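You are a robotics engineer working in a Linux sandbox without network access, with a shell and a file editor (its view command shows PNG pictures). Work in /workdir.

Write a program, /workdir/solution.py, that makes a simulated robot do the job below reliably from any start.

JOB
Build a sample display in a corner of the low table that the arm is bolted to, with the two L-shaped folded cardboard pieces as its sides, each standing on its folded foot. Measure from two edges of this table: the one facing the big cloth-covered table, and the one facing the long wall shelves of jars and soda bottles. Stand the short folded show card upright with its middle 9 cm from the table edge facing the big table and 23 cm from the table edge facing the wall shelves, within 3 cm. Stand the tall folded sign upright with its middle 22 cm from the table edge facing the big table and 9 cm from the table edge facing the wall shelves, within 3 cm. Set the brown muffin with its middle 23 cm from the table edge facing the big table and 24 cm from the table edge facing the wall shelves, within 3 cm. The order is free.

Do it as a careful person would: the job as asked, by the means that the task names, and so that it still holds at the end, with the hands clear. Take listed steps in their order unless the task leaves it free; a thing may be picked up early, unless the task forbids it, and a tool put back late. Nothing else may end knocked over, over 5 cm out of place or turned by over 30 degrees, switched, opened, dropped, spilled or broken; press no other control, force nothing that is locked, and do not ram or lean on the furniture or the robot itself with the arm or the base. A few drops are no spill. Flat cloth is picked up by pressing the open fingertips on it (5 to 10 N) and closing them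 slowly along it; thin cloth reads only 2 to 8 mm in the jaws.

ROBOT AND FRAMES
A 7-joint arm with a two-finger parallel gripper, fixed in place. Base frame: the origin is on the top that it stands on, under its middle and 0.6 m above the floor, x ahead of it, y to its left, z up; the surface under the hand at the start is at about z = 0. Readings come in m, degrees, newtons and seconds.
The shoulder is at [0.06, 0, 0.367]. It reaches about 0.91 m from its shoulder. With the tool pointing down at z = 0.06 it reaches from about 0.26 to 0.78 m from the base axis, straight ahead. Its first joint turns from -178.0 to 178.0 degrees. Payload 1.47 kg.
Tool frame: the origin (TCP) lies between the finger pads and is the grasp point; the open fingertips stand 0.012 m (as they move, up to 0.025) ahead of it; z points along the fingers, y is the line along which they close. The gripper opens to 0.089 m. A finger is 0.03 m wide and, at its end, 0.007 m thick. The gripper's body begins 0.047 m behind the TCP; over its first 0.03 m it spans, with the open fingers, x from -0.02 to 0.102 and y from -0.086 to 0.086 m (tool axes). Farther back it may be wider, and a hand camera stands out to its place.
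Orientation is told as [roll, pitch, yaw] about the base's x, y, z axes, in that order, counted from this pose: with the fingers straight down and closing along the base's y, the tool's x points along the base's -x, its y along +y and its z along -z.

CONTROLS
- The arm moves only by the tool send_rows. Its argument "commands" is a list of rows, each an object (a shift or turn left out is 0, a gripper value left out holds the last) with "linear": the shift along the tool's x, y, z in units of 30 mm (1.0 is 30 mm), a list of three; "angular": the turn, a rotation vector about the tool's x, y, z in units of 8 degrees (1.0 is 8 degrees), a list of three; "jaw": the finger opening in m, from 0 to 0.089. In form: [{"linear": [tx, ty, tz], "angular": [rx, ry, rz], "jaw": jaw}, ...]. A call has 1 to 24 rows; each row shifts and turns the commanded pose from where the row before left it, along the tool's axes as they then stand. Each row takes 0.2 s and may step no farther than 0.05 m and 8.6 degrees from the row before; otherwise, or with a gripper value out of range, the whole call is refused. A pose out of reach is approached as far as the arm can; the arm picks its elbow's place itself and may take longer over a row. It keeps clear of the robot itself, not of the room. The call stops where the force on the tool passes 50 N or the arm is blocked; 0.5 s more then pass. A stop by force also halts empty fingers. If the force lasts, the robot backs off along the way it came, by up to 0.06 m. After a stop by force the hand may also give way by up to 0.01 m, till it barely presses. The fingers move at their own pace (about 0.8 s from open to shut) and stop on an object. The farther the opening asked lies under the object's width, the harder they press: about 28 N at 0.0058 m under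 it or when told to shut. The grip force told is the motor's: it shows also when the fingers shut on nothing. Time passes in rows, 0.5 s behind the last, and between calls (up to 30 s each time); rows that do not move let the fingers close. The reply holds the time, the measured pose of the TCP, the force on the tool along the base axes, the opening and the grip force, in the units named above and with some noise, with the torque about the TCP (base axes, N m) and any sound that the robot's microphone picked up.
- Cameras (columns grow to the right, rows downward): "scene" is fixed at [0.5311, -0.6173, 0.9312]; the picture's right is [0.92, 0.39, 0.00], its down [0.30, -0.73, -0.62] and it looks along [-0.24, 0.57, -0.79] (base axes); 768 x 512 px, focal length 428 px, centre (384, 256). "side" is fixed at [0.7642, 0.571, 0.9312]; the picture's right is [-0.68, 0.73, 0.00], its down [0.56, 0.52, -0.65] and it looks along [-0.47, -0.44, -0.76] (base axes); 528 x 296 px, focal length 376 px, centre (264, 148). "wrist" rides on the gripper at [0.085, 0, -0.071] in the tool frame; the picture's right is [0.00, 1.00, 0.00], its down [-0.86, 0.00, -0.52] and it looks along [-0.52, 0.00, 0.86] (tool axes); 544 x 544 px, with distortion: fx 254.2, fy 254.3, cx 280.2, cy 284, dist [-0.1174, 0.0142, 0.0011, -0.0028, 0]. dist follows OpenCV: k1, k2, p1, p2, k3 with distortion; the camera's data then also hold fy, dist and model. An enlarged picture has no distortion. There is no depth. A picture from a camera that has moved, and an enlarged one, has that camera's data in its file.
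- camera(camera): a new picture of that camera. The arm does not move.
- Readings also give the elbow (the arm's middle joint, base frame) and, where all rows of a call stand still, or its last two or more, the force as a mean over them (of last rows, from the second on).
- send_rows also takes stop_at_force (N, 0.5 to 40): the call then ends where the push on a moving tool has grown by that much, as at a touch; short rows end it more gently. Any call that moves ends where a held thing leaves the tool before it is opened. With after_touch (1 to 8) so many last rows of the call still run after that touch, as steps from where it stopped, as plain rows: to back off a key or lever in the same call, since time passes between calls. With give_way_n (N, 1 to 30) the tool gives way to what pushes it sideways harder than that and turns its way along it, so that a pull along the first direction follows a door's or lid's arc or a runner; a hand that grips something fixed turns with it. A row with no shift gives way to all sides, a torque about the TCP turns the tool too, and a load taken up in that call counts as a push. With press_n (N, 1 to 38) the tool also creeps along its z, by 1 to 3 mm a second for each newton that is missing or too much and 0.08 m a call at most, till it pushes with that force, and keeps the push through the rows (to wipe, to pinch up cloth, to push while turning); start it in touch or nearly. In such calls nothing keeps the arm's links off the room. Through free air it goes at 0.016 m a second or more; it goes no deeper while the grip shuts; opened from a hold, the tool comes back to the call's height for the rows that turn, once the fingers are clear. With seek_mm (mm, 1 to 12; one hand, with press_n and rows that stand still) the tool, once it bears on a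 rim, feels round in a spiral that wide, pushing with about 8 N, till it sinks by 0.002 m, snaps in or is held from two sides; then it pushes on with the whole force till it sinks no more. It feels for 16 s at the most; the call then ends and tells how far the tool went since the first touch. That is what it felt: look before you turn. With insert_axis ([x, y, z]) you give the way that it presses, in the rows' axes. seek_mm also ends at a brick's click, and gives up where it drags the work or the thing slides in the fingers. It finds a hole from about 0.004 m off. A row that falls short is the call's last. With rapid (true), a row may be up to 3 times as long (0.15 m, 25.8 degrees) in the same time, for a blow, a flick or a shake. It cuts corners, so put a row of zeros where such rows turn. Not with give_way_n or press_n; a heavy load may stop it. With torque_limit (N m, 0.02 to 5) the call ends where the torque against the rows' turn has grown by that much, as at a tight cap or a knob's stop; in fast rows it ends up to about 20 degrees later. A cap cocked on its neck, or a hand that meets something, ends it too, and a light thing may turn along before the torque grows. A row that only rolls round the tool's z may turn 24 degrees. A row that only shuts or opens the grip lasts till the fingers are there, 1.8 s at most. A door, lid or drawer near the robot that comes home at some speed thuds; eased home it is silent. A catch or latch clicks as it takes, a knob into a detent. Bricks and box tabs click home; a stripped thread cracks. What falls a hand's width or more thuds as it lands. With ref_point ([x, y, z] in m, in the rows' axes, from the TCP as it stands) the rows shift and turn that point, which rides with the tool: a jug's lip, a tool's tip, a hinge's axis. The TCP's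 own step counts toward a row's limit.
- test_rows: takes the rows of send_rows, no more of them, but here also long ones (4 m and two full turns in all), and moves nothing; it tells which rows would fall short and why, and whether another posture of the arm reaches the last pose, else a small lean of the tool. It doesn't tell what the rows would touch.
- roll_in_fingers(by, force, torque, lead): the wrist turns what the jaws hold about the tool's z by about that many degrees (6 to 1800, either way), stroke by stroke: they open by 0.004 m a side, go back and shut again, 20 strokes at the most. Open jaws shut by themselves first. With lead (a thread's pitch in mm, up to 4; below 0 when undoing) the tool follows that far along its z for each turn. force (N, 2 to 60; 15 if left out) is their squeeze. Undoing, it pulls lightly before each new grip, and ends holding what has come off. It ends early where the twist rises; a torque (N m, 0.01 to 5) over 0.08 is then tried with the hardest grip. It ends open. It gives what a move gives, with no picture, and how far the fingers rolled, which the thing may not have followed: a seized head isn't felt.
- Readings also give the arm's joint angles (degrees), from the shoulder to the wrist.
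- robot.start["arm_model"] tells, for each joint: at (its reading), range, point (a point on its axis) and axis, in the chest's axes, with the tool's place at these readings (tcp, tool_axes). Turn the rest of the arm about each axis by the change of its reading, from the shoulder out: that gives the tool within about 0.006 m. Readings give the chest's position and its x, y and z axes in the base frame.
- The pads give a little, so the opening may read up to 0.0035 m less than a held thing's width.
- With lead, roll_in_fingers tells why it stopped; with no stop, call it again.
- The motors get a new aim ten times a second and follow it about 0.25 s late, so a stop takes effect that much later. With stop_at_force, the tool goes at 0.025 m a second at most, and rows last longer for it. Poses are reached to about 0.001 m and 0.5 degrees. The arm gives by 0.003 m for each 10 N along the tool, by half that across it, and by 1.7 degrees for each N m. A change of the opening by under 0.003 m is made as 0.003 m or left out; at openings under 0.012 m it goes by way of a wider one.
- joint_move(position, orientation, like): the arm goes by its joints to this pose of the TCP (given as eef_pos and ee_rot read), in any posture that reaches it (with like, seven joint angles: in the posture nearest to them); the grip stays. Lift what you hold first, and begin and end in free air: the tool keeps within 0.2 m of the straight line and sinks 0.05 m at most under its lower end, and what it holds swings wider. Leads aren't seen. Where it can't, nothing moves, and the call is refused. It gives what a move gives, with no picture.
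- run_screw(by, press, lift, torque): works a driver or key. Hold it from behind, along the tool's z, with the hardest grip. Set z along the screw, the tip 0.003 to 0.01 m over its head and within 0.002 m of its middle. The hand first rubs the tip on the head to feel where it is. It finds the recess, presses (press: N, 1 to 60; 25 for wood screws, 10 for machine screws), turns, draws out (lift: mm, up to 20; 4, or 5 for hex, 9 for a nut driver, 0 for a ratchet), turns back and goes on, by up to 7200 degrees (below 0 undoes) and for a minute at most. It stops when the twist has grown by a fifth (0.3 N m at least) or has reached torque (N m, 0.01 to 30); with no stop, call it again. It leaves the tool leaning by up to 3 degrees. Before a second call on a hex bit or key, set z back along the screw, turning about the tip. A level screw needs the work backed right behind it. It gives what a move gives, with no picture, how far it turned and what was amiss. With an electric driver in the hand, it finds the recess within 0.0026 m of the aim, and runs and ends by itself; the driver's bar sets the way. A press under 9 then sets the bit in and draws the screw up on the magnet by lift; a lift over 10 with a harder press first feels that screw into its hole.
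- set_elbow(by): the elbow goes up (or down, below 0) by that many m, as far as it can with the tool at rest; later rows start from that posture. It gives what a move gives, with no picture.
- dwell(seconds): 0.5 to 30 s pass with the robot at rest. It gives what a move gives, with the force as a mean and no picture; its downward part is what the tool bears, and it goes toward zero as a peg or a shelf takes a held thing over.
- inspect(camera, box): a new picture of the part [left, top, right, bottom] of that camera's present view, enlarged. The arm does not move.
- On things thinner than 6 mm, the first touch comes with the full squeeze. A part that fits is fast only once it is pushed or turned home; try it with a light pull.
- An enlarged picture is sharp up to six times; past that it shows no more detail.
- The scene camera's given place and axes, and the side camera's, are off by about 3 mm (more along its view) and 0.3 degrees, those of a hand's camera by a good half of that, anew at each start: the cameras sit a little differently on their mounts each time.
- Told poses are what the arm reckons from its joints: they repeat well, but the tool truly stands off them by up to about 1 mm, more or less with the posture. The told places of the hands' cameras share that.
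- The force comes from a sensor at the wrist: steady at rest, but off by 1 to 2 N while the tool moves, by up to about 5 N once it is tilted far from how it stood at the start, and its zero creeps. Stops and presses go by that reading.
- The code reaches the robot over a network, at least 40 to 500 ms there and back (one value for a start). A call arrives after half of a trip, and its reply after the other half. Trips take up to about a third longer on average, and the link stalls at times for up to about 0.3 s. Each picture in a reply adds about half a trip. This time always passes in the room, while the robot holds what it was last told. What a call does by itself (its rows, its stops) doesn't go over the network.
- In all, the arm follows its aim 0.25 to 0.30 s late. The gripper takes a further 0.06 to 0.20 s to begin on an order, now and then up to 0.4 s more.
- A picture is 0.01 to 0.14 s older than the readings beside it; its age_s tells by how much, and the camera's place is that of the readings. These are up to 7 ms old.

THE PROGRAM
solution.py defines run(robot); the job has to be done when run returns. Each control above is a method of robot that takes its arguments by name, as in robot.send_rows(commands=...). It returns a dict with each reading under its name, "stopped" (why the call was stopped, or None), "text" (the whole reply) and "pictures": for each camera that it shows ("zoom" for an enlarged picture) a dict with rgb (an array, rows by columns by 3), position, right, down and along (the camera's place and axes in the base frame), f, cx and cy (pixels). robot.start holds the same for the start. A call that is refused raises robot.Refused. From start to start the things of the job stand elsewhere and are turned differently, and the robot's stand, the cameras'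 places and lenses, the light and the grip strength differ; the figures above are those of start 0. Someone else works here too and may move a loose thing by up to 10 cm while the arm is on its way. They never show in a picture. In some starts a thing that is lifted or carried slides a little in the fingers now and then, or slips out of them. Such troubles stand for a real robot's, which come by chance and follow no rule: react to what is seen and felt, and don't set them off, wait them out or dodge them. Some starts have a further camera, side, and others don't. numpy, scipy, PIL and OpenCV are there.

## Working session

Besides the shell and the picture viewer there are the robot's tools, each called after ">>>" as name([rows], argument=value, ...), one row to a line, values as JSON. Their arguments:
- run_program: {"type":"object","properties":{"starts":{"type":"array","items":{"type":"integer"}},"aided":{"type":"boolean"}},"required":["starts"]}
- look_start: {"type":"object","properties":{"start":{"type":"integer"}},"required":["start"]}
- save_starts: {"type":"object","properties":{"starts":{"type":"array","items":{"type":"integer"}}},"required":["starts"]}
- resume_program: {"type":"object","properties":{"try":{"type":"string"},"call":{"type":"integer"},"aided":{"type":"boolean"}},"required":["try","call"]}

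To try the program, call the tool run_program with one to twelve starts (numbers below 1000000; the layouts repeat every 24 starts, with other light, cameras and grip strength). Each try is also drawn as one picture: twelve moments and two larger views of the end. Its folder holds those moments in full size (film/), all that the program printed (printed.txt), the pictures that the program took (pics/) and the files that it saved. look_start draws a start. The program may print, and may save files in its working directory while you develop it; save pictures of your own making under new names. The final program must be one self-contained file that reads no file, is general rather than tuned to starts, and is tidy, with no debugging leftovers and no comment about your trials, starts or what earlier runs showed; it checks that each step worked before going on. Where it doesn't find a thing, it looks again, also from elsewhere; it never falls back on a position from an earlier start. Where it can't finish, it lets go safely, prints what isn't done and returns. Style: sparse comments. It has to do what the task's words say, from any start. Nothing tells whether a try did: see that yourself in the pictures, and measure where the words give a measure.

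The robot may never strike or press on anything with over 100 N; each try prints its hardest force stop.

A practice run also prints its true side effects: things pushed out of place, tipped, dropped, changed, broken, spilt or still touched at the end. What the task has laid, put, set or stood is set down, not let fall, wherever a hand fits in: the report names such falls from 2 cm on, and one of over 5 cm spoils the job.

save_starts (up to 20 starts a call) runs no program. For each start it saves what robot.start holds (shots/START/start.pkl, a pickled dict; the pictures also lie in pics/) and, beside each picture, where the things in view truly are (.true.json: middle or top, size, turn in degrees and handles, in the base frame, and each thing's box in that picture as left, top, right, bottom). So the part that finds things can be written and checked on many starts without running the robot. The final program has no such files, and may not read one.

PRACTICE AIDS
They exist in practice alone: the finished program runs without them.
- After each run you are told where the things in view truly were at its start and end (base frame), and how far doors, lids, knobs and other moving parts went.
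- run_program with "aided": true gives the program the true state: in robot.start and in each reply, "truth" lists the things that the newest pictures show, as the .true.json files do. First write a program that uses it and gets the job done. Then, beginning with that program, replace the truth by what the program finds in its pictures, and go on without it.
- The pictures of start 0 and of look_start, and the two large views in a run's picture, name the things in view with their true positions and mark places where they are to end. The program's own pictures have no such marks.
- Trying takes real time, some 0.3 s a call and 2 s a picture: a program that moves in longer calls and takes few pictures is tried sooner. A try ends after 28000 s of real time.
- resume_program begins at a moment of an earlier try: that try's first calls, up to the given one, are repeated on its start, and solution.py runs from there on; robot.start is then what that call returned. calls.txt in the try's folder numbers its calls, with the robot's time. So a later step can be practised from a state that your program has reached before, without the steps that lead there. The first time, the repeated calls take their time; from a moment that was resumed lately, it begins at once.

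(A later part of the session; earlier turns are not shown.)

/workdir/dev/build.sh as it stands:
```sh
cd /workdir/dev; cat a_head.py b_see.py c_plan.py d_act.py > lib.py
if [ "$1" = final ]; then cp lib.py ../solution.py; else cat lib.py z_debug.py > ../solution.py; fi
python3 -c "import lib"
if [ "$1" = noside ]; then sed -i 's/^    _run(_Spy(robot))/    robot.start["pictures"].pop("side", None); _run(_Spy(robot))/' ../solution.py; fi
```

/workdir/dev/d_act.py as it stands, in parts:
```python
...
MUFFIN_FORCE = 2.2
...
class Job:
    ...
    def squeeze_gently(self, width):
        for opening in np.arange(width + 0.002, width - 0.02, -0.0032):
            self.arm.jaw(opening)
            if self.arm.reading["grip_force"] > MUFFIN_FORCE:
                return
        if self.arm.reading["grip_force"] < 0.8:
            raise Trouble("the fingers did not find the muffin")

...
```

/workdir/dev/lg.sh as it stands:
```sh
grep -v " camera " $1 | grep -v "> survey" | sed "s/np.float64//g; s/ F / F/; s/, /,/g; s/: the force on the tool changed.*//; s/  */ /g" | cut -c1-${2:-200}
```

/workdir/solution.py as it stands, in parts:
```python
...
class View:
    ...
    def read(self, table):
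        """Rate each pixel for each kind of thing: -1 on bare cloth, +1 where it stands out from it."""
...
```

View /tmp/v.png

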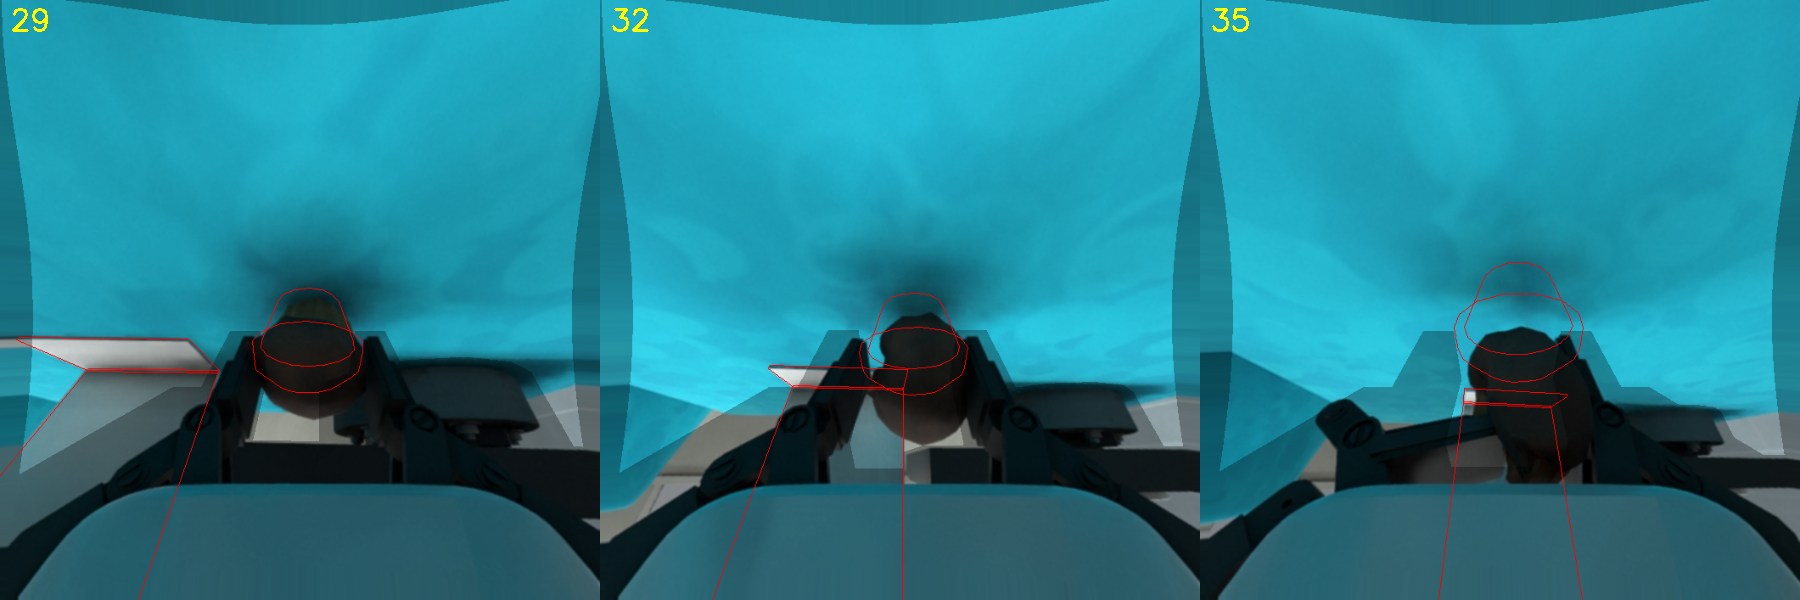

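```bash
cd /workdir/dev && ls ../runs | tr '\n' ' '; echo; sed -n 1,60p z_debug.py; grep -n "" ../runs/012_start2/log.txt | sed -n 24,30p | cut -c1-600
```

```text
003_start0 004_start0 005_start0 005_start1 005_start10 005_start14 005_start17 005_start19 005_start21 005_start22 005_start23 005_start7 005_start8 005_start9 006_start17 007_start0 007_start1 007_start10 007_start14 007_start17 007_start21 008_start0 008_start1 008_start11 008_start12 008_start2 008_start3 008_start4 008_start5 008_start6 008_start7 008_start8 008_start9 009_start13 009_start15 009_start16 009_start18 009_start19 009_start20 009_start22 009_start23 009_start34 009_start38 009_start41 009_start45 010_start120 010_start121 010_start122 010_start123 010_start124 010_start125 010_start126 010_start127 010_start128 010_start129 010_start130 010_start131 011_start132 011_start133 011_start135 011_start136 011_start137 011_start138 011_start139 011_start140 011_start141 011_start142 011_start143 012_start12 012_start17 012_start2 012_start7 


import pickle as _pk
_L = open('log.txt', 'w'); _N = {'sign': 'class sign', 'card': 'bread show card', 'muffin': 'muffin', 'apple': 'apple'}; _T = {}; _S = []
def _log(*a):
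    print(*a, file=_L, flush=True)
def _r(x, k=3):
    return np.round(np.asarray(x, float), k).tolist()
class _Spy:
    def __init__(s, r):
        s.r, s.start, s.Refused, s.n, s.last = r, r.start, r.Refused, 0, r.start
    def __getattr__(s, n):
        def call(**k):
            x = getattr(s.r, n)(**k); s.n += 1
            for t in x.get('truth') or []: _T[t['name']] = t
            if 'eef_pos' in x and n != 'test_rows':
                s.last = x; c = k.get('commands', [])
                _log(s.n, n[:5], len(c), c[0].get('jaw', '') if c else '', k.get('stop_at_force', ''), 't', x['time'], _r(x['eef_pos']), x['ee_rot'], 'F', x.get('mean force') or x['contact_force'], 'w', x['gripper_width'], 'g', x['grip_force'], 'q', [round(q) for q in x['joint angles']], x['stopped'] or '', x.get('sound', ''))
                extra = set(x) - set(s.start) - {"joints allow a turn about the tool's z of", 'mean force', 'truth'}
                if extra: _log('   EXTRA', {e: x[e] for e in extra})
            elif n == 'test_rows': _log(s.n, 'test', {a: b for a, b in x.items() if a != 'truth'})
            else:
                _log(s.n, n, k.get('camera')); _pk.dump((k.get('camera'), {a: b for a, b in x['pictures'][k['camera']].items() if a != 'rgb'}, {a: b for a, b in s.last.items() if a != 'pictures'}, x.get('truth')), open(f'v{s.n:03}.pkl', 'wb'))
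            return x
        return call
def _tr(n):
    t = _T.get(_N[n]); return t and (t['centre'], t.get('yaw'), t.get('tilt'), t.get('foot_top_z'))
def _wrap(cls, name, show):
    f = getattr(cls, name)
    def g(self, *a, **k):
        try: x = f(self, *a, **k)
        except Trouble as e:
            _log('  TROUBLE in', name, e); raise
        _log('  >', name, show(self, a, x)); return x
    setattr(cls, name, g)
_pl = lambda p: _r([*p[:2, 3], np.degrees(heading(p))])
_wrap(Job, 'survey', lambda s, a, x: ({n: (_pl(p), _tr(n)) for n, p in s.poses.items()}, s.table, _pk.dump((s.table.yaw, s.table.reach), open('table.pkl', 'wb')) if s.table else 0))
_wrap(Job, 'sight', lambda s, a, x: (a[0], _r(x, 4), _pl(s.poses[a[0]]), _tr(a[0])))
_wrap(Job, 'next_move', lambda s, a, x: x and (x.name, round(x.cost, 1), 'tilt', round(np.degrees(np.arcsin(x.grip[2, 0]))), _r(x.path, 2)))
_wrap(Job, 'seen_offset', lambda s, a, x: (x and _r(x, 4), _r((s.arm.pose @ np.linalg.inv(a[0].grip))[:3, 3]), _tr(a[0].name)))
_run = run
def run(robot):
    _run(_Spy(robot))
24:21 send_ 17  5 t 34.6 [0.204, 0.14, 0.035] [-0.1, -24.1, -179.9] F [0.0, 0.3, 0.2] w 0.084 g 0.0 q [51, 18, -11, 161, 43, 28, -3]  
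25:22 dwell 0   t 36.3 [0.204, 0.14, 0.035] [-0.1, -24.1, -179.9] F [0.02, 0.38, 0.2] w 0.084 g 0.1 q [51, 18, -11, 161, 43, 28, -3]  
26:23 camera wrist
27:  > sight ('muffin', [0.0015, 0.0, 0.0], [0.206, 0.14, 0.0], ([0.202, 0.142, 0.025], 51.0, 0, [0.0, 0.05]))
28:24 send_ 1 0.063  t 38.0 [0.204, 0.14, 0.035] [-0.1, -24.1, -179.9] F [-0.01, 0.37, 0.17] w 0.0627 g 0.0 q [51, 18, -11, 161, 43, 28, -3]  
29:25 send_ 1 0.0598  t 39.4 [0.204, 0.14, 0.035] [-0.1, -24.1, -179.9] F [-0.01, 0.35, 0.16] w 0.06 g 0.0 q [51, 18, -11, 161, 43, 28, -3]  
30:26 send_ 1 0.0566  t 41.5 [0.204, 0.14, 0.036] [-1.5, -24.0, -180.0] F [-0.04, 0.17, 0.35] w 0.0552 g 2.5 q [50, 17, -11, 161, 45, 28, -6]  
```

```bash
cd /workdir/dev && for r in ../runs/*_start2 ../runs/*_start122 ../runs/*_start26; do [ -f $r/log.txt ] && { echo == $r; sh lg.sh $r/log.txt | grep -A22 "next_move ('muffin" | cut -c1-170; }; done
```

```text
== ../runs/008_start2
 > next_move ('muffin',(3.6),'tilt',-24,[[0.2,0.14,3.14],[0.34,0.35,3.31]])
13 send_ 1 0.084 t 21.6 [0.244,0.154,0.48] [0.0,-24.1,-180.0] F[0.01,0.14,-0.06] w 0.084 g 0.0 q [51,-29,-17,117,7,110,39] 
16 send_ 7 t 24.4 [0.244,0.154,0.36] [0.1,-24.1,-180.0] F[-0.1,-0.1,0.0] w 0.084 g 0.0 q [48,-30,-17,138,5,91,35] 
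18 send_ 13 t 28.1 [0.229,0.142,0.099] [0.1,-24.1,-180.0] F[-0.1,0.0,-0.2] w 0.084 g 0.0 q [52,2,-20,161,20,40,13] 
 > sight ('muffin',[0.003,-0.0008,0.0],[0.204,0.14,0.0],([0.202,0.142,0.025],51.0,0,[0.0,0.05]))
20 send_ 4 t 30.0 [0.232,0.141,0.099] [0.0,-24.1,-180.0] F[-0.1,0.0,0.1] w 0.084 g 0.2 q [51,2,-20,160,20,40,13] 
21 send_ 17 5 t 34.0 [0.204,0.14,0.036] [0.1,-24.1,-180.0] F[-0.1,0.0,-0.1] w 0.084 g 0.1 q [54,18,-13,161,44,28,-3] 
22 dwell 0 t 35.7 [0.204,0.14,0.036] [0.0,-24.1,-180.0] F[-0.11,0.01,-0.11] w 0.084 g 0.0 q [54,18,-13,161,44,28,-3] 
 > sight ('muffin',[0.0023,0.0,0.0],[0.206,0.14,0.0],([0.202,0.142,0.025],51.0,0,[0.0,0.05]))
24 send_ 1 0.063 t 37.4 [0.204,0.14,0.036] [0.0,-24.1,-180.0] F[-0.12,0.0,-0.14] w 0.0627 g 0.1 q [54,18,-13,161,44,28,-3] 
25 send_ 1 0.0598 t 39.5 [0.204,0.14,0.036] [0.0,-24.1,-180.0] F[-0.15,0.11,-0.18] w 0.06 g 0.5 q [54,18,-13,161,44,28,-3] 
26 send_ 1 0.0566 t 40.8 [0.204,0.14,0.036] [0.0,-24.1,-180.0] F[-0.17,0.17,-0.02] w 0.0563 g 0.9 q [53,18,-13,161,44,28,-3] 
27 send_ 1 0.053399999999999996 t 41.9 [0.204,0.14,0.036] [0.0,-24.1,-180.0] F[-0.15,0.21,0.18] w 0.0531 g 1.7 q [53,18,-13,161,44,28,-3] 
28 send_ 1 0.050199999999999995 t 43.0 [0.204,0.141,0.036] [0.0,-24.1,-180.0] F[-0.16,0.19,0.38] w 0.0499 g 2.2 q [53,18,-13,161,44,28,-3] 
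29 send_ 1 0.04699999999999999 t 44.1 [0.204,0.14,0.036] [0.0,-24.0,-180.0] F[0.12,0.14,0.46] w 0.0472 g 2.8 q [53,18,-13,161,44,28,-3] 
30 send_ 4 t 45.6 [0.204,0.14,0.051] [0.0,-24.0,-180.0] F[0.0,0.1,-1.1] w 0.0472 g 3.0 q [55,13,-16,162,39,30,1] 
31 dwell 0 t 47.2 [0.204,0.14,0.051] [0.0,-24.0,-180.0] F[-0.02,0.07,-0.98] w 0.0472 g 2.5 q [55,13,-16,162,39,30,1] 
 > seen_offset ((0.0),[0.204,0.14,0.016],([0.2,0.14,0.037],None,None,None))
33 send_ 11 t 50.5 [0.272,0.246,0.051] [0.1,-23.9,-175.2] F[-0.4,0.1,-0.4] w 0.0472 g 2.4 q [57,25,-13,139,32,40,10] 
34 dwell 0 t 52.2 [0.273,0.246,0.051] [0.1,-23.9,-175.0] F[0.23,0.15,-0.42] w 0.0472 g 2.7 q [57,25,-13,139,32,41,10] 
 > seen_offset (-0.0025,[0.273,0.246,0.016],([0.269,0.246,0.037],None,None,None))
36 send_ 12 2.5 t 55.6 [0.273,0.246,0.035] [0.1,-23.9,-175.0] F[-0.5,0.2,1.3] w 0.0472 g 3.2 q [56,28,-12,138,34,39,8] 
37 send_ 1 0.084 t 57.1 [0.273,0.246,0.034] [0.1,-23.9,-175.0] F[-0.33,0.15,0.37] w 0.0845 g 0.0 q [56,28,-12,138,34,39,8] 
--
 > next_move ('muffin',(0.0),'tilt',0,[[0.27,0.25,4.01],[0.34,0.35,4.01]])
89 send_ 1 0.084 t 139.5 [0.272,0.246,0.48] [-0.1,0.0,-129.9] F[0.04,-0.18,-0.11] w 0.084 g 0.1 q [48,-28,1,119,1,90,-2] 
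92 send_ 7 t 142.3 [0.272,0.246,0.36] [-0.1,0.0,-129.8] F[0.0,-0.1,-0.5] w 0.084 g 0.2 q [47,-30,2,139,1,71,-2] 
94 send_ 13 t 145.9 [0.272,0.246,0.1] [-0.2,-0.1,-129.8] F[0.1,0.0,-0.2] w 0.084 g 0.0 q [45,5,4,159,-1,16,0] 
 > sight ('muffin',[0.0,0.0,0.0],[0.272,0.246,0.0],([0.27,0.246,0.024],None,None,None))
96 send_ 4 t 147.8 [0.272,0.246,0.101] [-0.1,0.0,-129.8] F[0.04,-0.11,-0.15] w 0.084 g 0.1 q [45,5,4,159,-1,16,0] 
97 send_ 17 5 t 151.9 [0.272,0.246,0.032] [-0.2,0.0,-129.8] F[-0.1,0.0,-0.2] w 0.084 g 0.0 q [47,22,1,156,-4,2,2] 
98 dwell 0 t 153.6 [0.272,0.246,0.032] [-0.2,0.0,-129.8] F[-0.11,-0.07,-0.14] w 0.084 g 0.1 q [47,22,1,156,-4,2,2] 
 > sight ('muffin',[0.0,0.0,0.0],[0.272,0.246,0.0],([0.27,0.246,0.024],None,None,None))
100 send_ 1 0.063 t 155.2 [0.272,0.246,0.032] [-0.2,0.0,-129.8] F[-0.16,0.02,-0.1] w 0.0627 g 0.0 q [47,22,1,156,-4,2,2] 
101 send_ 1 0.0598 t 156.1 [0.272,0.246,0.032] [-0.2,0.0,-129.8] F[-0.28,0.18,0.03] w 0.06 g 0.2 q [47,22,1,156,-4,2,2] 
102 send_ 1 0.0566 t 157.5 [0.271,0.246,0.032] [-0.2,0.0,-129.8] F[-0.43,0.27,0.62] w 0.0547 g 1.6 q [47,22,1,156,-4,2,2] 
103 send_ 1 0.053399999999999996 t 159.3 [0.272,0.246,0.032] [-0.3,0.0,-129.8] F[-0.26,0.21,1.11] w 0.0541 g 1.5 q [47,22,1,156,-4,2,2] 
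104 send_ 1 0.050199999999999995 t 160.4 [0.272,0.246,0.032] [0.0,-0.1,-129.9] F[-0.26,0.06,1.18] w 0.0499 g 3.0 q [48,22,0,156,-4,2,2] 
105 send_ 4 t 161.9 [0.272,0.246,0.047] [0.0,-0.1,-129.9] F[0.2,-0.2,-0.6] w 0.0499 g 2.8 q [47,18,1,157,-4,5,2] 
106 dwell 0 t 163.6 [0.272,0.246,0.046] [0.0,-0.1,-129.9] F[0.04,-0.22,-0.62] w 0.0499 g 2.2 q [47,18,1,157,-4,5,2] 
 > seen_offset (-0.0025,[0.272,0.246,0.016],([0.271,0.245,0.036],None,None,None))
108 send_ 11 t 166.8 [0.341,0.352,0.046] [0.0,-0.2,-130.3] F[0.0,0.1,-1.0] w 0.0499 g 2.0 q [49,30,2,131,-3,19,4] 
109 dwell 0 t 168.5 [0.341,0.352,0.046] [0.0,-0.1,-130.4] F[0.01,0.06,-0.94] w 0.0499 g 2.9 q [49,30,2,131,-3,19,4] 
 > seen_offset (-0.0012,[0.341,0.352,0.015],([0.34,0.351,0.036],None,None,None))
111 send_ 12 2.5 t 171.9 [0.342,0.352,0.032] [0.0,-0.2,-130.4] F[0.4,0.0,0.7] w 0.0499 g 2.9 q [49,33,2,130,-4,17,4] stopped in row 12
 EXTRA {'stopped in row 12': "the force on the tool changed by as much as was asked; the commanded pose now lies on the row's line,as far along as the tool got"}
112 dwell 0 t 173.6 [0.342,0.353,0.032] [0.0,-0.1,-130.4] F[0.2,-0.05,0.97] w 0.0499 g 3.0 q [49,33,2,130,-4,17,4] 
== ../runs/012_start2
 > next_move ('muffin',(3.6),'tilt',-24,[[0.2,0.14,3.14],[0.34,0.35,3.31]])
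13 send_ 1 0.084 t 22.1 [0.298,0.199,0.48] [-0.2,-23.8,-180.0] F[-0.03,0.16,0.04] w 0.084 g 0.0 q [52,-16,-18,106,9,108,36] 
16 send_ 7 t 24.9 [0.244,0.153,0.36] [-0.1,-24.0,-180.0] F[0.0,0.4,0.2] w 0.084 g 0.1 q [50,-31,-18,138,5,91,35] 
18 send_ 13 t 28.7 [0.23,0.142,0.099] [-0.1,-24.1,-179.9] F[0.1,0.1,-0.2] w 0.084 g 0.0 q [53,2,-22,161,21,40,13] 
 > sight ('muffin',[0.0023,-0.0023,0.0],[0.204,0.14,0.0],([0.202,0.142,0.025],51.0,0,[0.0,0.05]))
20 send_ 4 t 30.5 [0.232,0.14,0.099] [-0.1,-24.1,-179.9] F[0.0,0.2,-0.2] w 0.084 g 0.1 q [53,2,-22,160,20,40,13] 
21 send_ 17 5 t 34.6 [0.204,0.14,0.035] [-0.1,-24.1,-179.9] F[0.0,0.3,0.2] w 0.084 g 0.0 q [51,18,-11,161,43,28,-3] 
22 dwell 0 t 36.3 [0.204,0.14,0.035] [-0.1,-24.1,-179.9] F[0.02,0.38,0.2] w 0.084 g 0.1 q [51,18,-11,161,43,28,-3] 
 > sight ('muffin',[0.0015,0.0,0.0],[0.206,0.14,0.0],([0.202,0.142,0.025],51.0,0,[0.0,0.05]))
24 send_ 1 0.063 t 38.0 [0.204,0.14,0.035] [-0.1,-24.1,-179.9] F[-0.01,0.37,0.17] w 0.0627 g 0.0 q [51,18,-11,161,43,28,-3] 
25 send_ 1 0.0598 t 39.4 [0.204,0.14,0.035] [-0.1,-24.1,-179.9] F[-0.01,0.35,0.16] w 0.06 g 0.0 q [51,18,-11,161,43,28,-3] 
26 send_ 1 0.0566 t 41.5 [0.204,0.14,0.036] [-1.5,-24.0,-180.0] F[-0.04,0.17,0.35] w 0.0552 g 2.5 q [50,17,-11,161,45,28,-6] 
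27 send_ 4 t 43.0 [0.204,0.14,0.05] [-1.3,-24.1,-179.9] F[0.1,-0.1,-1.2] w 0.0547 g 1.4 q [52,13,-13,163,40,30,-1] 
28 dwell 0 t 44.7 [0.204,0.14,0.05] [-1.1,-24.4,-179.9] F[-0.14,-0.03,-0.64] w 0.0547 g 1.4 q [52,13,-14,162,40,30,-1] 
 > seen_offset (0.0012,[0.204,0.14,0.015],([0.2,0.14,0.036],None,None,None))
 INJECT muffin
30 send_ 11 t 50.1 [0.273,0.246,0.05] [0.0,-24.7,-174.9] F[0.4,0.1,-0.1] w 0.0552 g 3.6 q [57,25,-14,138,33,42,9] 
31 dwell 0 t 51.8 [0.273,0.246,0.05] [0.1,-24.7,-175.1] F[0.11,0.1,-0.22] w 0.056 g 4.3 q [57,26,-14,138,32,42,10] 
 > seen_offset (0.0038,[0.272,0.246,0.015],([0.264,0.242,0.04],None,None,None))
33 send_ 11 t 55.6 [0.341,0.353,0.051] [-0.5,-24.0,-170.2] F[-0.3,0.3,-0.7] w 0.0592 g 7.4 q [58,40,-13,111,29,54,15] 
34 dwell 0 t 57.2 [0.342,0.353,0.05] [-0.3,-23.7,-169.9] F[-0.22,0.22,-0.59] w 0.0608 g 5.7 q [58,40,-13,111,28,53,15] 
 > seen_offset (0.0188,[0.342,0.353,0.015],([0.357,0.35,0.059],None,None,None))
36 send_ 12 2.5 t 58.6 [0.341,0.353,0.05] [0.2,-22.7,-170.0] F[0.3,0.4,-1.0] w 0.0477 g 4.2 q [59,39,-14,112,28,52,16] stopped in row 1
--
 > next_move ('muffin',(0.1),'tilt',0,[[0.2,0.52,4.36],[0.34,0.35,4.01]])
140 send_ 1 0.084 t 212.7 [0.183,0.464,0.48] [-0.1,0.0,-109.8] F[0.1,-0.08,-0.1] w 0.0845 g 0.1 q [76,1,0,90,0,88,5] 
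143 send_ 7 t 215.5 [0.197,0.516,0.36] [-0.1,0.0,-109.8] F[0.2,0.0,-0.3] w 0.0845 g 0.1 q [74,11,1,98,0,71,5] 
145 send_ 13 t 219.2 [0.197,0.516,0.101] [-0.1,0.0,-109.8] F[-0.2,-0.2,-0.4] w 0.0845 g 0.1 q [75,32,0,113,0,34,5] 
 > sight ('muffin',[0.0,0.0008,0.0],[0.197,0.517,0.0],([0.194,0.517,0.026],None,None,None))
147 send_ 4 t 221.0 [0.197,0.516,0.101] [-0.1,0.0,-109.8] F[-0.2,-0.2,-0.3] w 0.0845 g 0.0 q [75,32,0,113,0,34,5] 
148 send_ 17 5 t 225.1 [0.197,0.517,0.031] [-0.1,0.0,-109.8] F[0.1,0.1,-0.2] w 0.0845 g 0.1 q [74,42,1,111,-1,27,6] 
149 dwell 0 t 226.8 [0.197,0.517,0.031] [-0.1,0.0,-109.8] F[0.05,0.05,-0.3] w 0.0845 g 0.1 q [74,42,1,111,-1,27,6] 
 > sight ('muffin',[-0.0008,-0.0038,0.0],[0.196,0.513,0.0],([0.193,0.517,0.026],None,None,None))
151 send_ 1 0.063 t 228.4 [0.197,0.517,0.031] [-0.1,0.0,-109.8] F[0.06,0.06,-0.26] w 0.0632 g 0.1 q [74,42,1,111,-1,27,6] 
152 send_ 1 0.0598 t 229.8 [0.197,0.517,0.031] [-0.1,0.0,-109.8] F[0.07,0.06,-0.27] w 0.0592 g 0.0 q [74,42,1,111,-1,27,6] 
153 send_ 1 0.0566 t 231.2 [0.197,0.517,0.031] [-0.1,0.0,-109.8] F[0.06,0.08,-0.25] w 0.0563 g 0.1 q [74,42,1,111,-1,27,6] 
154 send_ 1 0.053399999999999996 t 232.6 [0.196,0.517,0.031] [-0.1,0.0,-109.8] F[-0.02,0.13,-0.19] w 0.0531 g 0.3 q [74,42,1,111,-1,27,6] 
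155 send_ 1 0.050199999999999995 t 234.0 [0.197,0.516,0.032] [-0.2,0.0,-109.8] F[-0.17,0.22,0.06] w 0.0499 g 1.0 q [74,42,1,111,-1,27,5] 
156 send_ 1 0.04699999999999999 t 235.1 [0.197,0.516,0.032] [-0.2,0.0,-109.8] F[-0.23,0.26,0.26] w 0.0464 g 0.2 q [74,42,1,111,-1,27,5] 
157 send_ 1 0.04379999999999999 t 236.2 [0.197,0.516,0.032] [-0.2,0.1,-109.8] F[-0.31,0.28,0.37] w 0.044 g 1.7 q [74,42,1,111,-1,27,5] 
158 send_ 4 t 237.6 [0.197,0.516,0.046] [-0.2,0.0,-109.8] F[0.0,0.2,-0.8] w 0.044 g 1.2 q [74,40,1,112,-1,28,5] 
159 dwell 0 t 239.3 [0.197,0.516,0.046] [-0.2,0.0,-109.8] F[0.05,0.11,-0.88] w 0.044 g 1.2 q [74,40,1,112,-1,28,5] 
 > seen_offset ((0.0),[0.197,0.516,0.015],([0.196,0.515,0.039],None,None,None))
161 send_ 11 t 242.5 [0.272,0.431,0.047] [0.1,0.1,-120.7] F[0.0,0.0,-0.8] w 0.044 g 1.1 q [65,33,-1,125,2,22,3] 
162 dwell 0 t 244.2 [0.272,0.431,0.046] [0.1,0.1,-120.7] F[0.02,0.01,-0.77] w 0.044 g 0.9 q [65,33,-1,125,2,22,3] 
 > seen_offset (-0.0012,[0.272,0.431,0.016],([0.271,0.43,0.039],None,None,None))
164 send_ 10 t 247.3 [0.342,0.352,0.046] [0.1,0.0,-130.0] F[-0.1,0.1,-0.8] w 0.044 g 1.3 q [55,30,-3,131,4,19,-2] 
== ../runs/010_start122
 > next_move ('muffin',(3.6),'tilt',-24,[[0.2,0.14,3.14],[0.34,0.35,3.32]])
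12 send_ 1 0.084 t 18.8 [0.244,0.155,0.48] [0.0,-24.1,-180.0] F[-0.34,0.95,-0.51] w 0.084 g 0.2 q [45,-28,-12,117,8,110,36] 
15 send_ 7 t 21.3 [0.244,0.154,0.36] [0.0,-24.1,180.0] F[-0.3,0.7,-0.6] w 0.084 g 0.1 q [42,-30,-12,138,7,92,32] 
17 send_ 13 t 24.8 [0.228,0.14,0.098] [0.1,-24.1,180.0] F[-0.5,0.5,-0.1] w 0.084 g 0.0 q [45,2,-14,161,20,40,13] 
 > sight ('muffin',[0.0015,0.0015,0.0],[0.199,0.142,0.0],None)
19 send_ 4 t 26.5 [0.229,0.141,0.098] [0.0,-24.1,180.0] F[-0.6,0.6,-0.4] w 0.084 g 0.1 q [45,2,-14,161,20,40,14] 
20 send_ 18 5 t 30.7 [0.201,0.141,0.035] [0.1,-24.1,180.0] F[-0.3,0.9,-0.2] w 0.084 g 0.1 q [47,17,-7,161,41,27,-1] 
21 dwell 0 t 32.3 [0.201,0.141,0.035] [0.1,-24.1,180.0] F[-0.28,0.82,-0.27] w 0.084 g 0.1 q [47,17,-7,161,41,27,-1] 
 > sight ('muffin',[0.0015,0.0,0.0],[0.201,0.142,0.0],None)
23 send_ 1 0.063 t 33.9 [0.201,0.141,0.035] [0.1,-24.1,180.0] F[-0.29,0.79,-0.25] w 0.0629 g 0.2 q [47,17,-7,161,41,27,-1] 
24 send_ 1 0.0598 t 35.2 [0.201,0.141,0.035] [0.1,-24.1,180.0] F[-0.25,0.85,-0.26] w 0.0601 g 0.7 q [47,17,-7,161,41,27,-1] 
25 send_ 1 0.0566 t 36.5 [0.201,0.141,0.035] [0.0,-24.1,180.0] F[-0.26,0.98,-0.13] w 0.0564 g 0.7 q [47,17,-7,161,41,27,-1] 
26 send_ 1 0.053399999999999996 t 37.5 [0.201,0.141,0.035] [0.0,-24.1,180.0] F[-0.29,1.04,0.1] w 0.0532 g 1.7 q [47,17,-7,161,41,27,-1] 
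27 send_ 1 0.050199999999999995 t 38.5 [0.201,0.141,0.035] [0.0,-24.0,180.0] F[-0.25,1.05,0.3] w 0.0504 g 2.2 q [47,17,-7,161,41,27,-1] 
28 send_ 1 0.04699999999999999 t 39.6 [0.201,0.141,0.036] [0.0,-24.0,180.0] F[-0.21,0.99,0.49] w 0.0476 g 3.1 q [47,17,-7,161,41,27,-1] 
29 send_ 4 t 41.0 [0.2,0.141,0.05] [0.0,-24.1,180.0] F[-0.2,0.7,-0.9] w 0.0476 g 2.6 q [48,13,-9,163,37,29,3] 
30 dwell 0 t 42.6 [0.201,0.141,0.05] [0.0,-24.0,180.0] F[-0.3,0.7,-0.96] w 0.0476 g 2.6 q [48,13,-9,163,37,29,3] 
 > seen_offset (0.0025,[0.201,0.141,0.015],None)
32 send_ 11 t 45.8 [0.271,0.244,0.05] [0.3,-24.0,-175.2] F[-0.6,0.7,-1.1] w 0.0476 g 3.0 q [51,24,-8,140,29,39,13] 
33 dwell 0 t 47.4 [0.271,0.244,0.05] [0.2,-24.0,-175.2] F[-0.47,0.75,-1.03] w 0.0476 g 2.3 q [51,24,-8,140,29,39,13] 
 > seen_offset (-0.0012,[0.271,0.244,0.015],None)
35 send_ 11 t 50.5 [0.341,0.348,0.05] [-0.1,-23.9,-170.2] F[-0.5,0.5,-1.3] w 0.0476 g 2.4 q [53,38,-8,112,24,52,18] 
36 dwell 0 t 52.1 [0.341,0.348,0.05] [-0.1,-23.9,-170.2] F[-0.44,0.52,-1.16] w 0.0476 g 3.0 q [53,38,-8,112,24,52,18] 
```

```bash
cd /workdir/dev && cat > t_shake.py <<'E'
import re,glob,ast,numpy as np
pat=re.compile(r"^(\d+) (send_|dwell) (\d+) (\S*) (\S*) t (\S+) (\[.*?\]) (\[.*?\]) F (\[.*?\]) w (\S+) g (\S+)")
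for f in sorted(glob.glob('../runs/0[01]*/log.txt')):
    if int(f.split('/')[2][:3])<7: continue
    prev=None; seq=[]; out=[]
    for l in open(f):
        m=pat.match(l)
        if not m:
            if l.split()[1:2]==['joint']: prev=None
            continue
        n,kind,rows,jaw,stop,t,p,r,F,w,g=m.groups(); r=np.array(ast.literal_eval(r)); t=float(t)
        if kind=='send_' and rows=='1' and jaw and 0.04<float(jaw)<0.064 and abs(float(jaw)-0.055)>1e-6:
            d=np.abs((r-prev[0]+180)%360-180).max()
            seq.append(f"{float(w)*1000:.1f}/{g}"+(f"(!{d:.1f})" if d>0.45 else ''))
        elif seq: out.append(' '.join(seq)); seq=[]
        prev=(r,t)
    for o in out: print(f.split('/')[2].ljust(13),o)
E
python3 t_shake.py
```

```text
007_start0    63.3/0.0 58.5/0.7 56.0/1.4 52.5/1.3 49.5/2.7
007_start1    62.9/0.0 59.9/0.1 55.1/0.5 52.9/1.1 49.7/2.7
007_start10   62.7/0.1 60.0/0.3 55.1/0.7 52.8/0.9 49.8/1.5 47.5/2.8
007_start14   63.2/0.6 59.7/0.9 56.8/0.8 53.6/2.0 50.3/2.3
007_start17   63.3/0.0 59.3/0.4 56.4/0.6 52.8/1.4 50.3/1.3 47.1/2.2 44.5/3.5
007_start21   62.9/0.1 60.0/0.3 55.1/0.4 52.8/1.7 49.6/1.7 46.4/2.6
008_start0    63.3/0.6 58.5/1.1 56.0/1.7 52.5/1.8 49.5/2.0 46.7/3.3
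008_start1    62.9/0.6 58.1/0.3 55.6/1.1 53.2/1.6 49.1/3.1
008_start11   63.4/0.1 58.4/0.1 55.4/1.0 53.1/1.8(!0.5) 50.2/2.2 47.2/3.0
008_start11   63.4/0.1 60.4/0.1 55.4/0.9 52.8/1.2 49.5/1.8 47.2/2.6
008_start12   62.9/0.1 59.9/1.2 56.4/0.7 54.0/1.8 50.8/1.9 47.5/2.3
008_start12   62.9/0.6 59.9/0.3 56.4/1.0 54.0/1.4 50.8/2.4
008_start2    62.7/0.1 60.0/0.5 56.3/0.9 53.1/1.7 49.9/2.2 47.2/2.8
008_start2    62.7/0.0 60.0/0.2 54.7/1.6 54.1/1.5 49.9/3.0
008_start3    63.2/0.7 59.2/0.1 56.7/0.6 53.6/1.5 50.4/1.7 47.7/2.8
008_start4    62.9/0.2 58.1/1.2 55.8/1.1 52.4/2.2 50.0/2.4
008_start5    62.8/0.4 59.2/0.3 55.6/0.7 53.2/1.2 49.7/2.3
008_start6    62.8/0.1 60.0/0.2 54.5/0.2 54.5/0.7 50.0/1.8 47.5/2.2 44.0/3.6
008_start7    63.2/0.1 59.6/1.0 56.8/0.8 53.6/1.6 50.4/2.7
008_start8    62.8/0.1 60.0/0.1 57.2/0.2 52.4/1.3 50.4/1.9(!0.5) 48.0/2.6
008_start9    62.8/0.4 58.8/0.6 56.4/1.1 52.8/2.2 50.0/2.7
009_start13   62.8/0.2 60.0/0.0 54.5/0.7 52.0/1.3 50.8/1.0 47.6/2.2 45.2/3.2
009_start15   63.3/0.0 59.2/0.1 56.4/0.4 54.0/1.2 50.8/2.8
009_start16   62.8/0.0 60.1/0.0 55.8/0.5 52.6/0.9 49.5/1.6 46.4/2.0 44.1/3.5
009_start18   62.7/0.2 60.0/0.0 56.4/1.0 53.7/1.7 50.7/2.8
009_start19   63.3/0.1 57.5/0.9 57.3/0.7 53.6/2.0 50.4/2.5
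009_start20   63.2/0.4 58.3/0.8 56.1/1.4 53.6/1.6 49.3/2.4
009_start22   63.2/1.0 59.3/0.4 56.9/1.5 53.0/1.6 51.1/1.9 47.2/3.6
009_start23   62.9/0.0 60.1/0.2 54.9/1.4 52.1/2.6
009_start34   63.1/0.2 58.3/0.8 55.7/1.3 53.2/1.6 49.3/2.6
009_start38   63.2/0.2 59.2/1.3 56.8/0.9 53.2/1.3 50.3/2.2 47.3/2.8
009_start38   63.2/0.4 59.7/0.1 56.8/0.0 53.2/1.6 51.2/2.3
009_start41   63.2/0.1 59.2/0.5 56.4/0.2 52.7/1.5 50.7/1.1 47.6/1.6 43.9/3.0
009_start45   62.8/0.0 60.0/0.1 54.4/0.9 54.0/1.3 50.4/1.7 47.6/2.5
010_start120  63.2/0.1 60.0/0.5 56.3/1.1 54.1/2.0 50.9/2.2 48.0/2.9
010_start121  62.7/0.5 60.0/0.7 54.7/1.0 53.6/1.5 50.4/2.7
010_start122  62.9/0.2 60.1/0.7 56.4/0.7 53.2/1.7 50.4/2.2 47.6/3.1
010_start123  63.2/0.1 60.3/0.2 56.7/1.0 52.0/1.5 50.7/2.2 48.1/2.2 44.7/4.1
010_start124  63.2/0.7 59.3/0.6 56.7/1.9 53.6/0.9 50.7/2.2 48.1/2.9
010_start125  63.3/0.0 59.6/0.1 57.0/1.2 53.6/1.8 50.3/2.6
010_start126  63.2/0.1 60.0/0.6 56.3/0.0 53.9/1.3 50.5/2.0 47.6/2.5
010_start127  63.1/0.0 59.6/0.2 55.7/0.6 52.4/1.7 50.4/2.1 46.4/3.4
010_start128  62.6/0.0 59.8/0.2 57.0/0.6 53.2/0.6 50.0/1.6 47.6/2.3
010_start129  62.9/0.1 60.1/0.6 56.4/0.4 53.2/1.6 50.4/3.1
010_start130  62.7/0.4 60.1/0.1 56.4/0.0 52.8/1.8 50.2/2.6
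010_start131  62.7/0.0 59.5/0.6 57.0/0.4 53.8/1.6 50.6/2.0 47.7/4.2
011_start132  62.8/0.4 59.3/0.6 56.6/0.9 53.0/1.6 49.9/2.3
011_start133  62.9/0.1 59.9/0.4 57.3/0.3 52.5/1.7 50.0/1.4 46.6/2.6
011_start135  63.3/0.0 60.0/0.1 56.4/0.4 54.0/1.1 50.7/2.1 48.1/3.9
011_start136  62.9/0.1 60.1/0.5 54.3/1.5 53.6/1.0 48.9/2.0 47.3/3.2
011_start137  62.8/0.1 60.0/0.0 57.2/0.3 52.4/0.6 50.0/1.9 46.8/1.9 44.0/3.6
011_start138  62.9/0.2 60.0/0.7 56.4/1.3 54.0/0.8 50.7/1.8 48.1/3.7
011_start139  63.2/0.9 59.2/0.8 56.0/1.0 53.6/2.1 50.0/2.5
011_start140  63.2/0.1 57.6/0.9 57.2/1.2 53.6/1.5 49.1/2.6
011_start141  62.9/0.0 60.1/0.0 55.2/0.4 52.8/1.9 49.6/2.0 46.3/2.3
011_start142  62.8/0.5 58.5/0.9 55.8/1.0 52.3/1.7 49.1/2.5
011_start143  62.9/0.0 59.9/0.1 55.9/0.9 53.7/0.9 50.8/2.7
012_start12   62.9/0.8 59.9/0.7 56.4/1.3 54.0/1.3 50.8/2.2 47.5/3.3
012_start12   62.9/0.3 59.9/0.0 56.7/0.5 53.2/1.1 50.8/1.5 47.5/1.7 44.8/3.0
012_start17   63.3/0.1 59.3/0.5 56.4/0.1 52.8/0.8 50.3/1.4 47.1/2.2 44.5/3.3
012_start17   63.6/0.1 59.7/0.6 56.8/0.4 53.2/1.4 50.0/3.0
012_start2    62.7/0.0 60.0/0.0 55.2/2.5(!1.4)
012_start2    63.2/0.1 59.2/0.0 56.3/0.1 53.1/0.3 49.9/1.0 46.4/0.2 44.0/1.7
012_start7    62.8/0.5 60.0/0.8 56.4/0.9 53.6/1.3 50.4/2.2 47.6/2.7
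012_start7    62.4/0.4 59.6/0.1 56.8/0.5 53.2/1.6 50.8/1.5 47.6/2.3(!0.5)
```

```bash
cd /workdir/dev && python3 - <<'E'
s=open('d_act.py').read()
old='''            if self.arm.reading["grip_force"] > MUFFIN_FORCE:
                return
'''
new='''            if opening < width - 0.009 and self.arm.reading["grip_force"] > MUFFIN_FORCE:
                return
'''
assert old in s
open('d_act.py','w').write(s.replace(old,new))
E
sh build.sh final && cd .. && wc -l solution.py && grep -nE "open\(|pickle|_Spy|INJECT|truth|log" solution.py; python3 -m pyflakes solution.py 2>&1 | head; awk 'length>120' solution.py | wc -l; tail -12 solution.py; md5sum solution.py
```

```text
1034 solution.py
python3.13: No module named pyflakes
0
            big, shelves = 100 * self.table.inset(self.poses[name][:2, 3])[:2]
            print(f"{'Done' if self.in_place(name, 0.028) else 'Not done'}: {label} stands {big:.1f} cm from "
                  f"the big table's side and {shelves:.1f} cm from the shelves' side.")


def run(robot):
    job = Job(robot)
    try:
        job.work()
    except Trouble as trouble:
        print(trouble)
    job.report()
e7200b79cb29e3aa64a91fb405351b8c  solution.py
```

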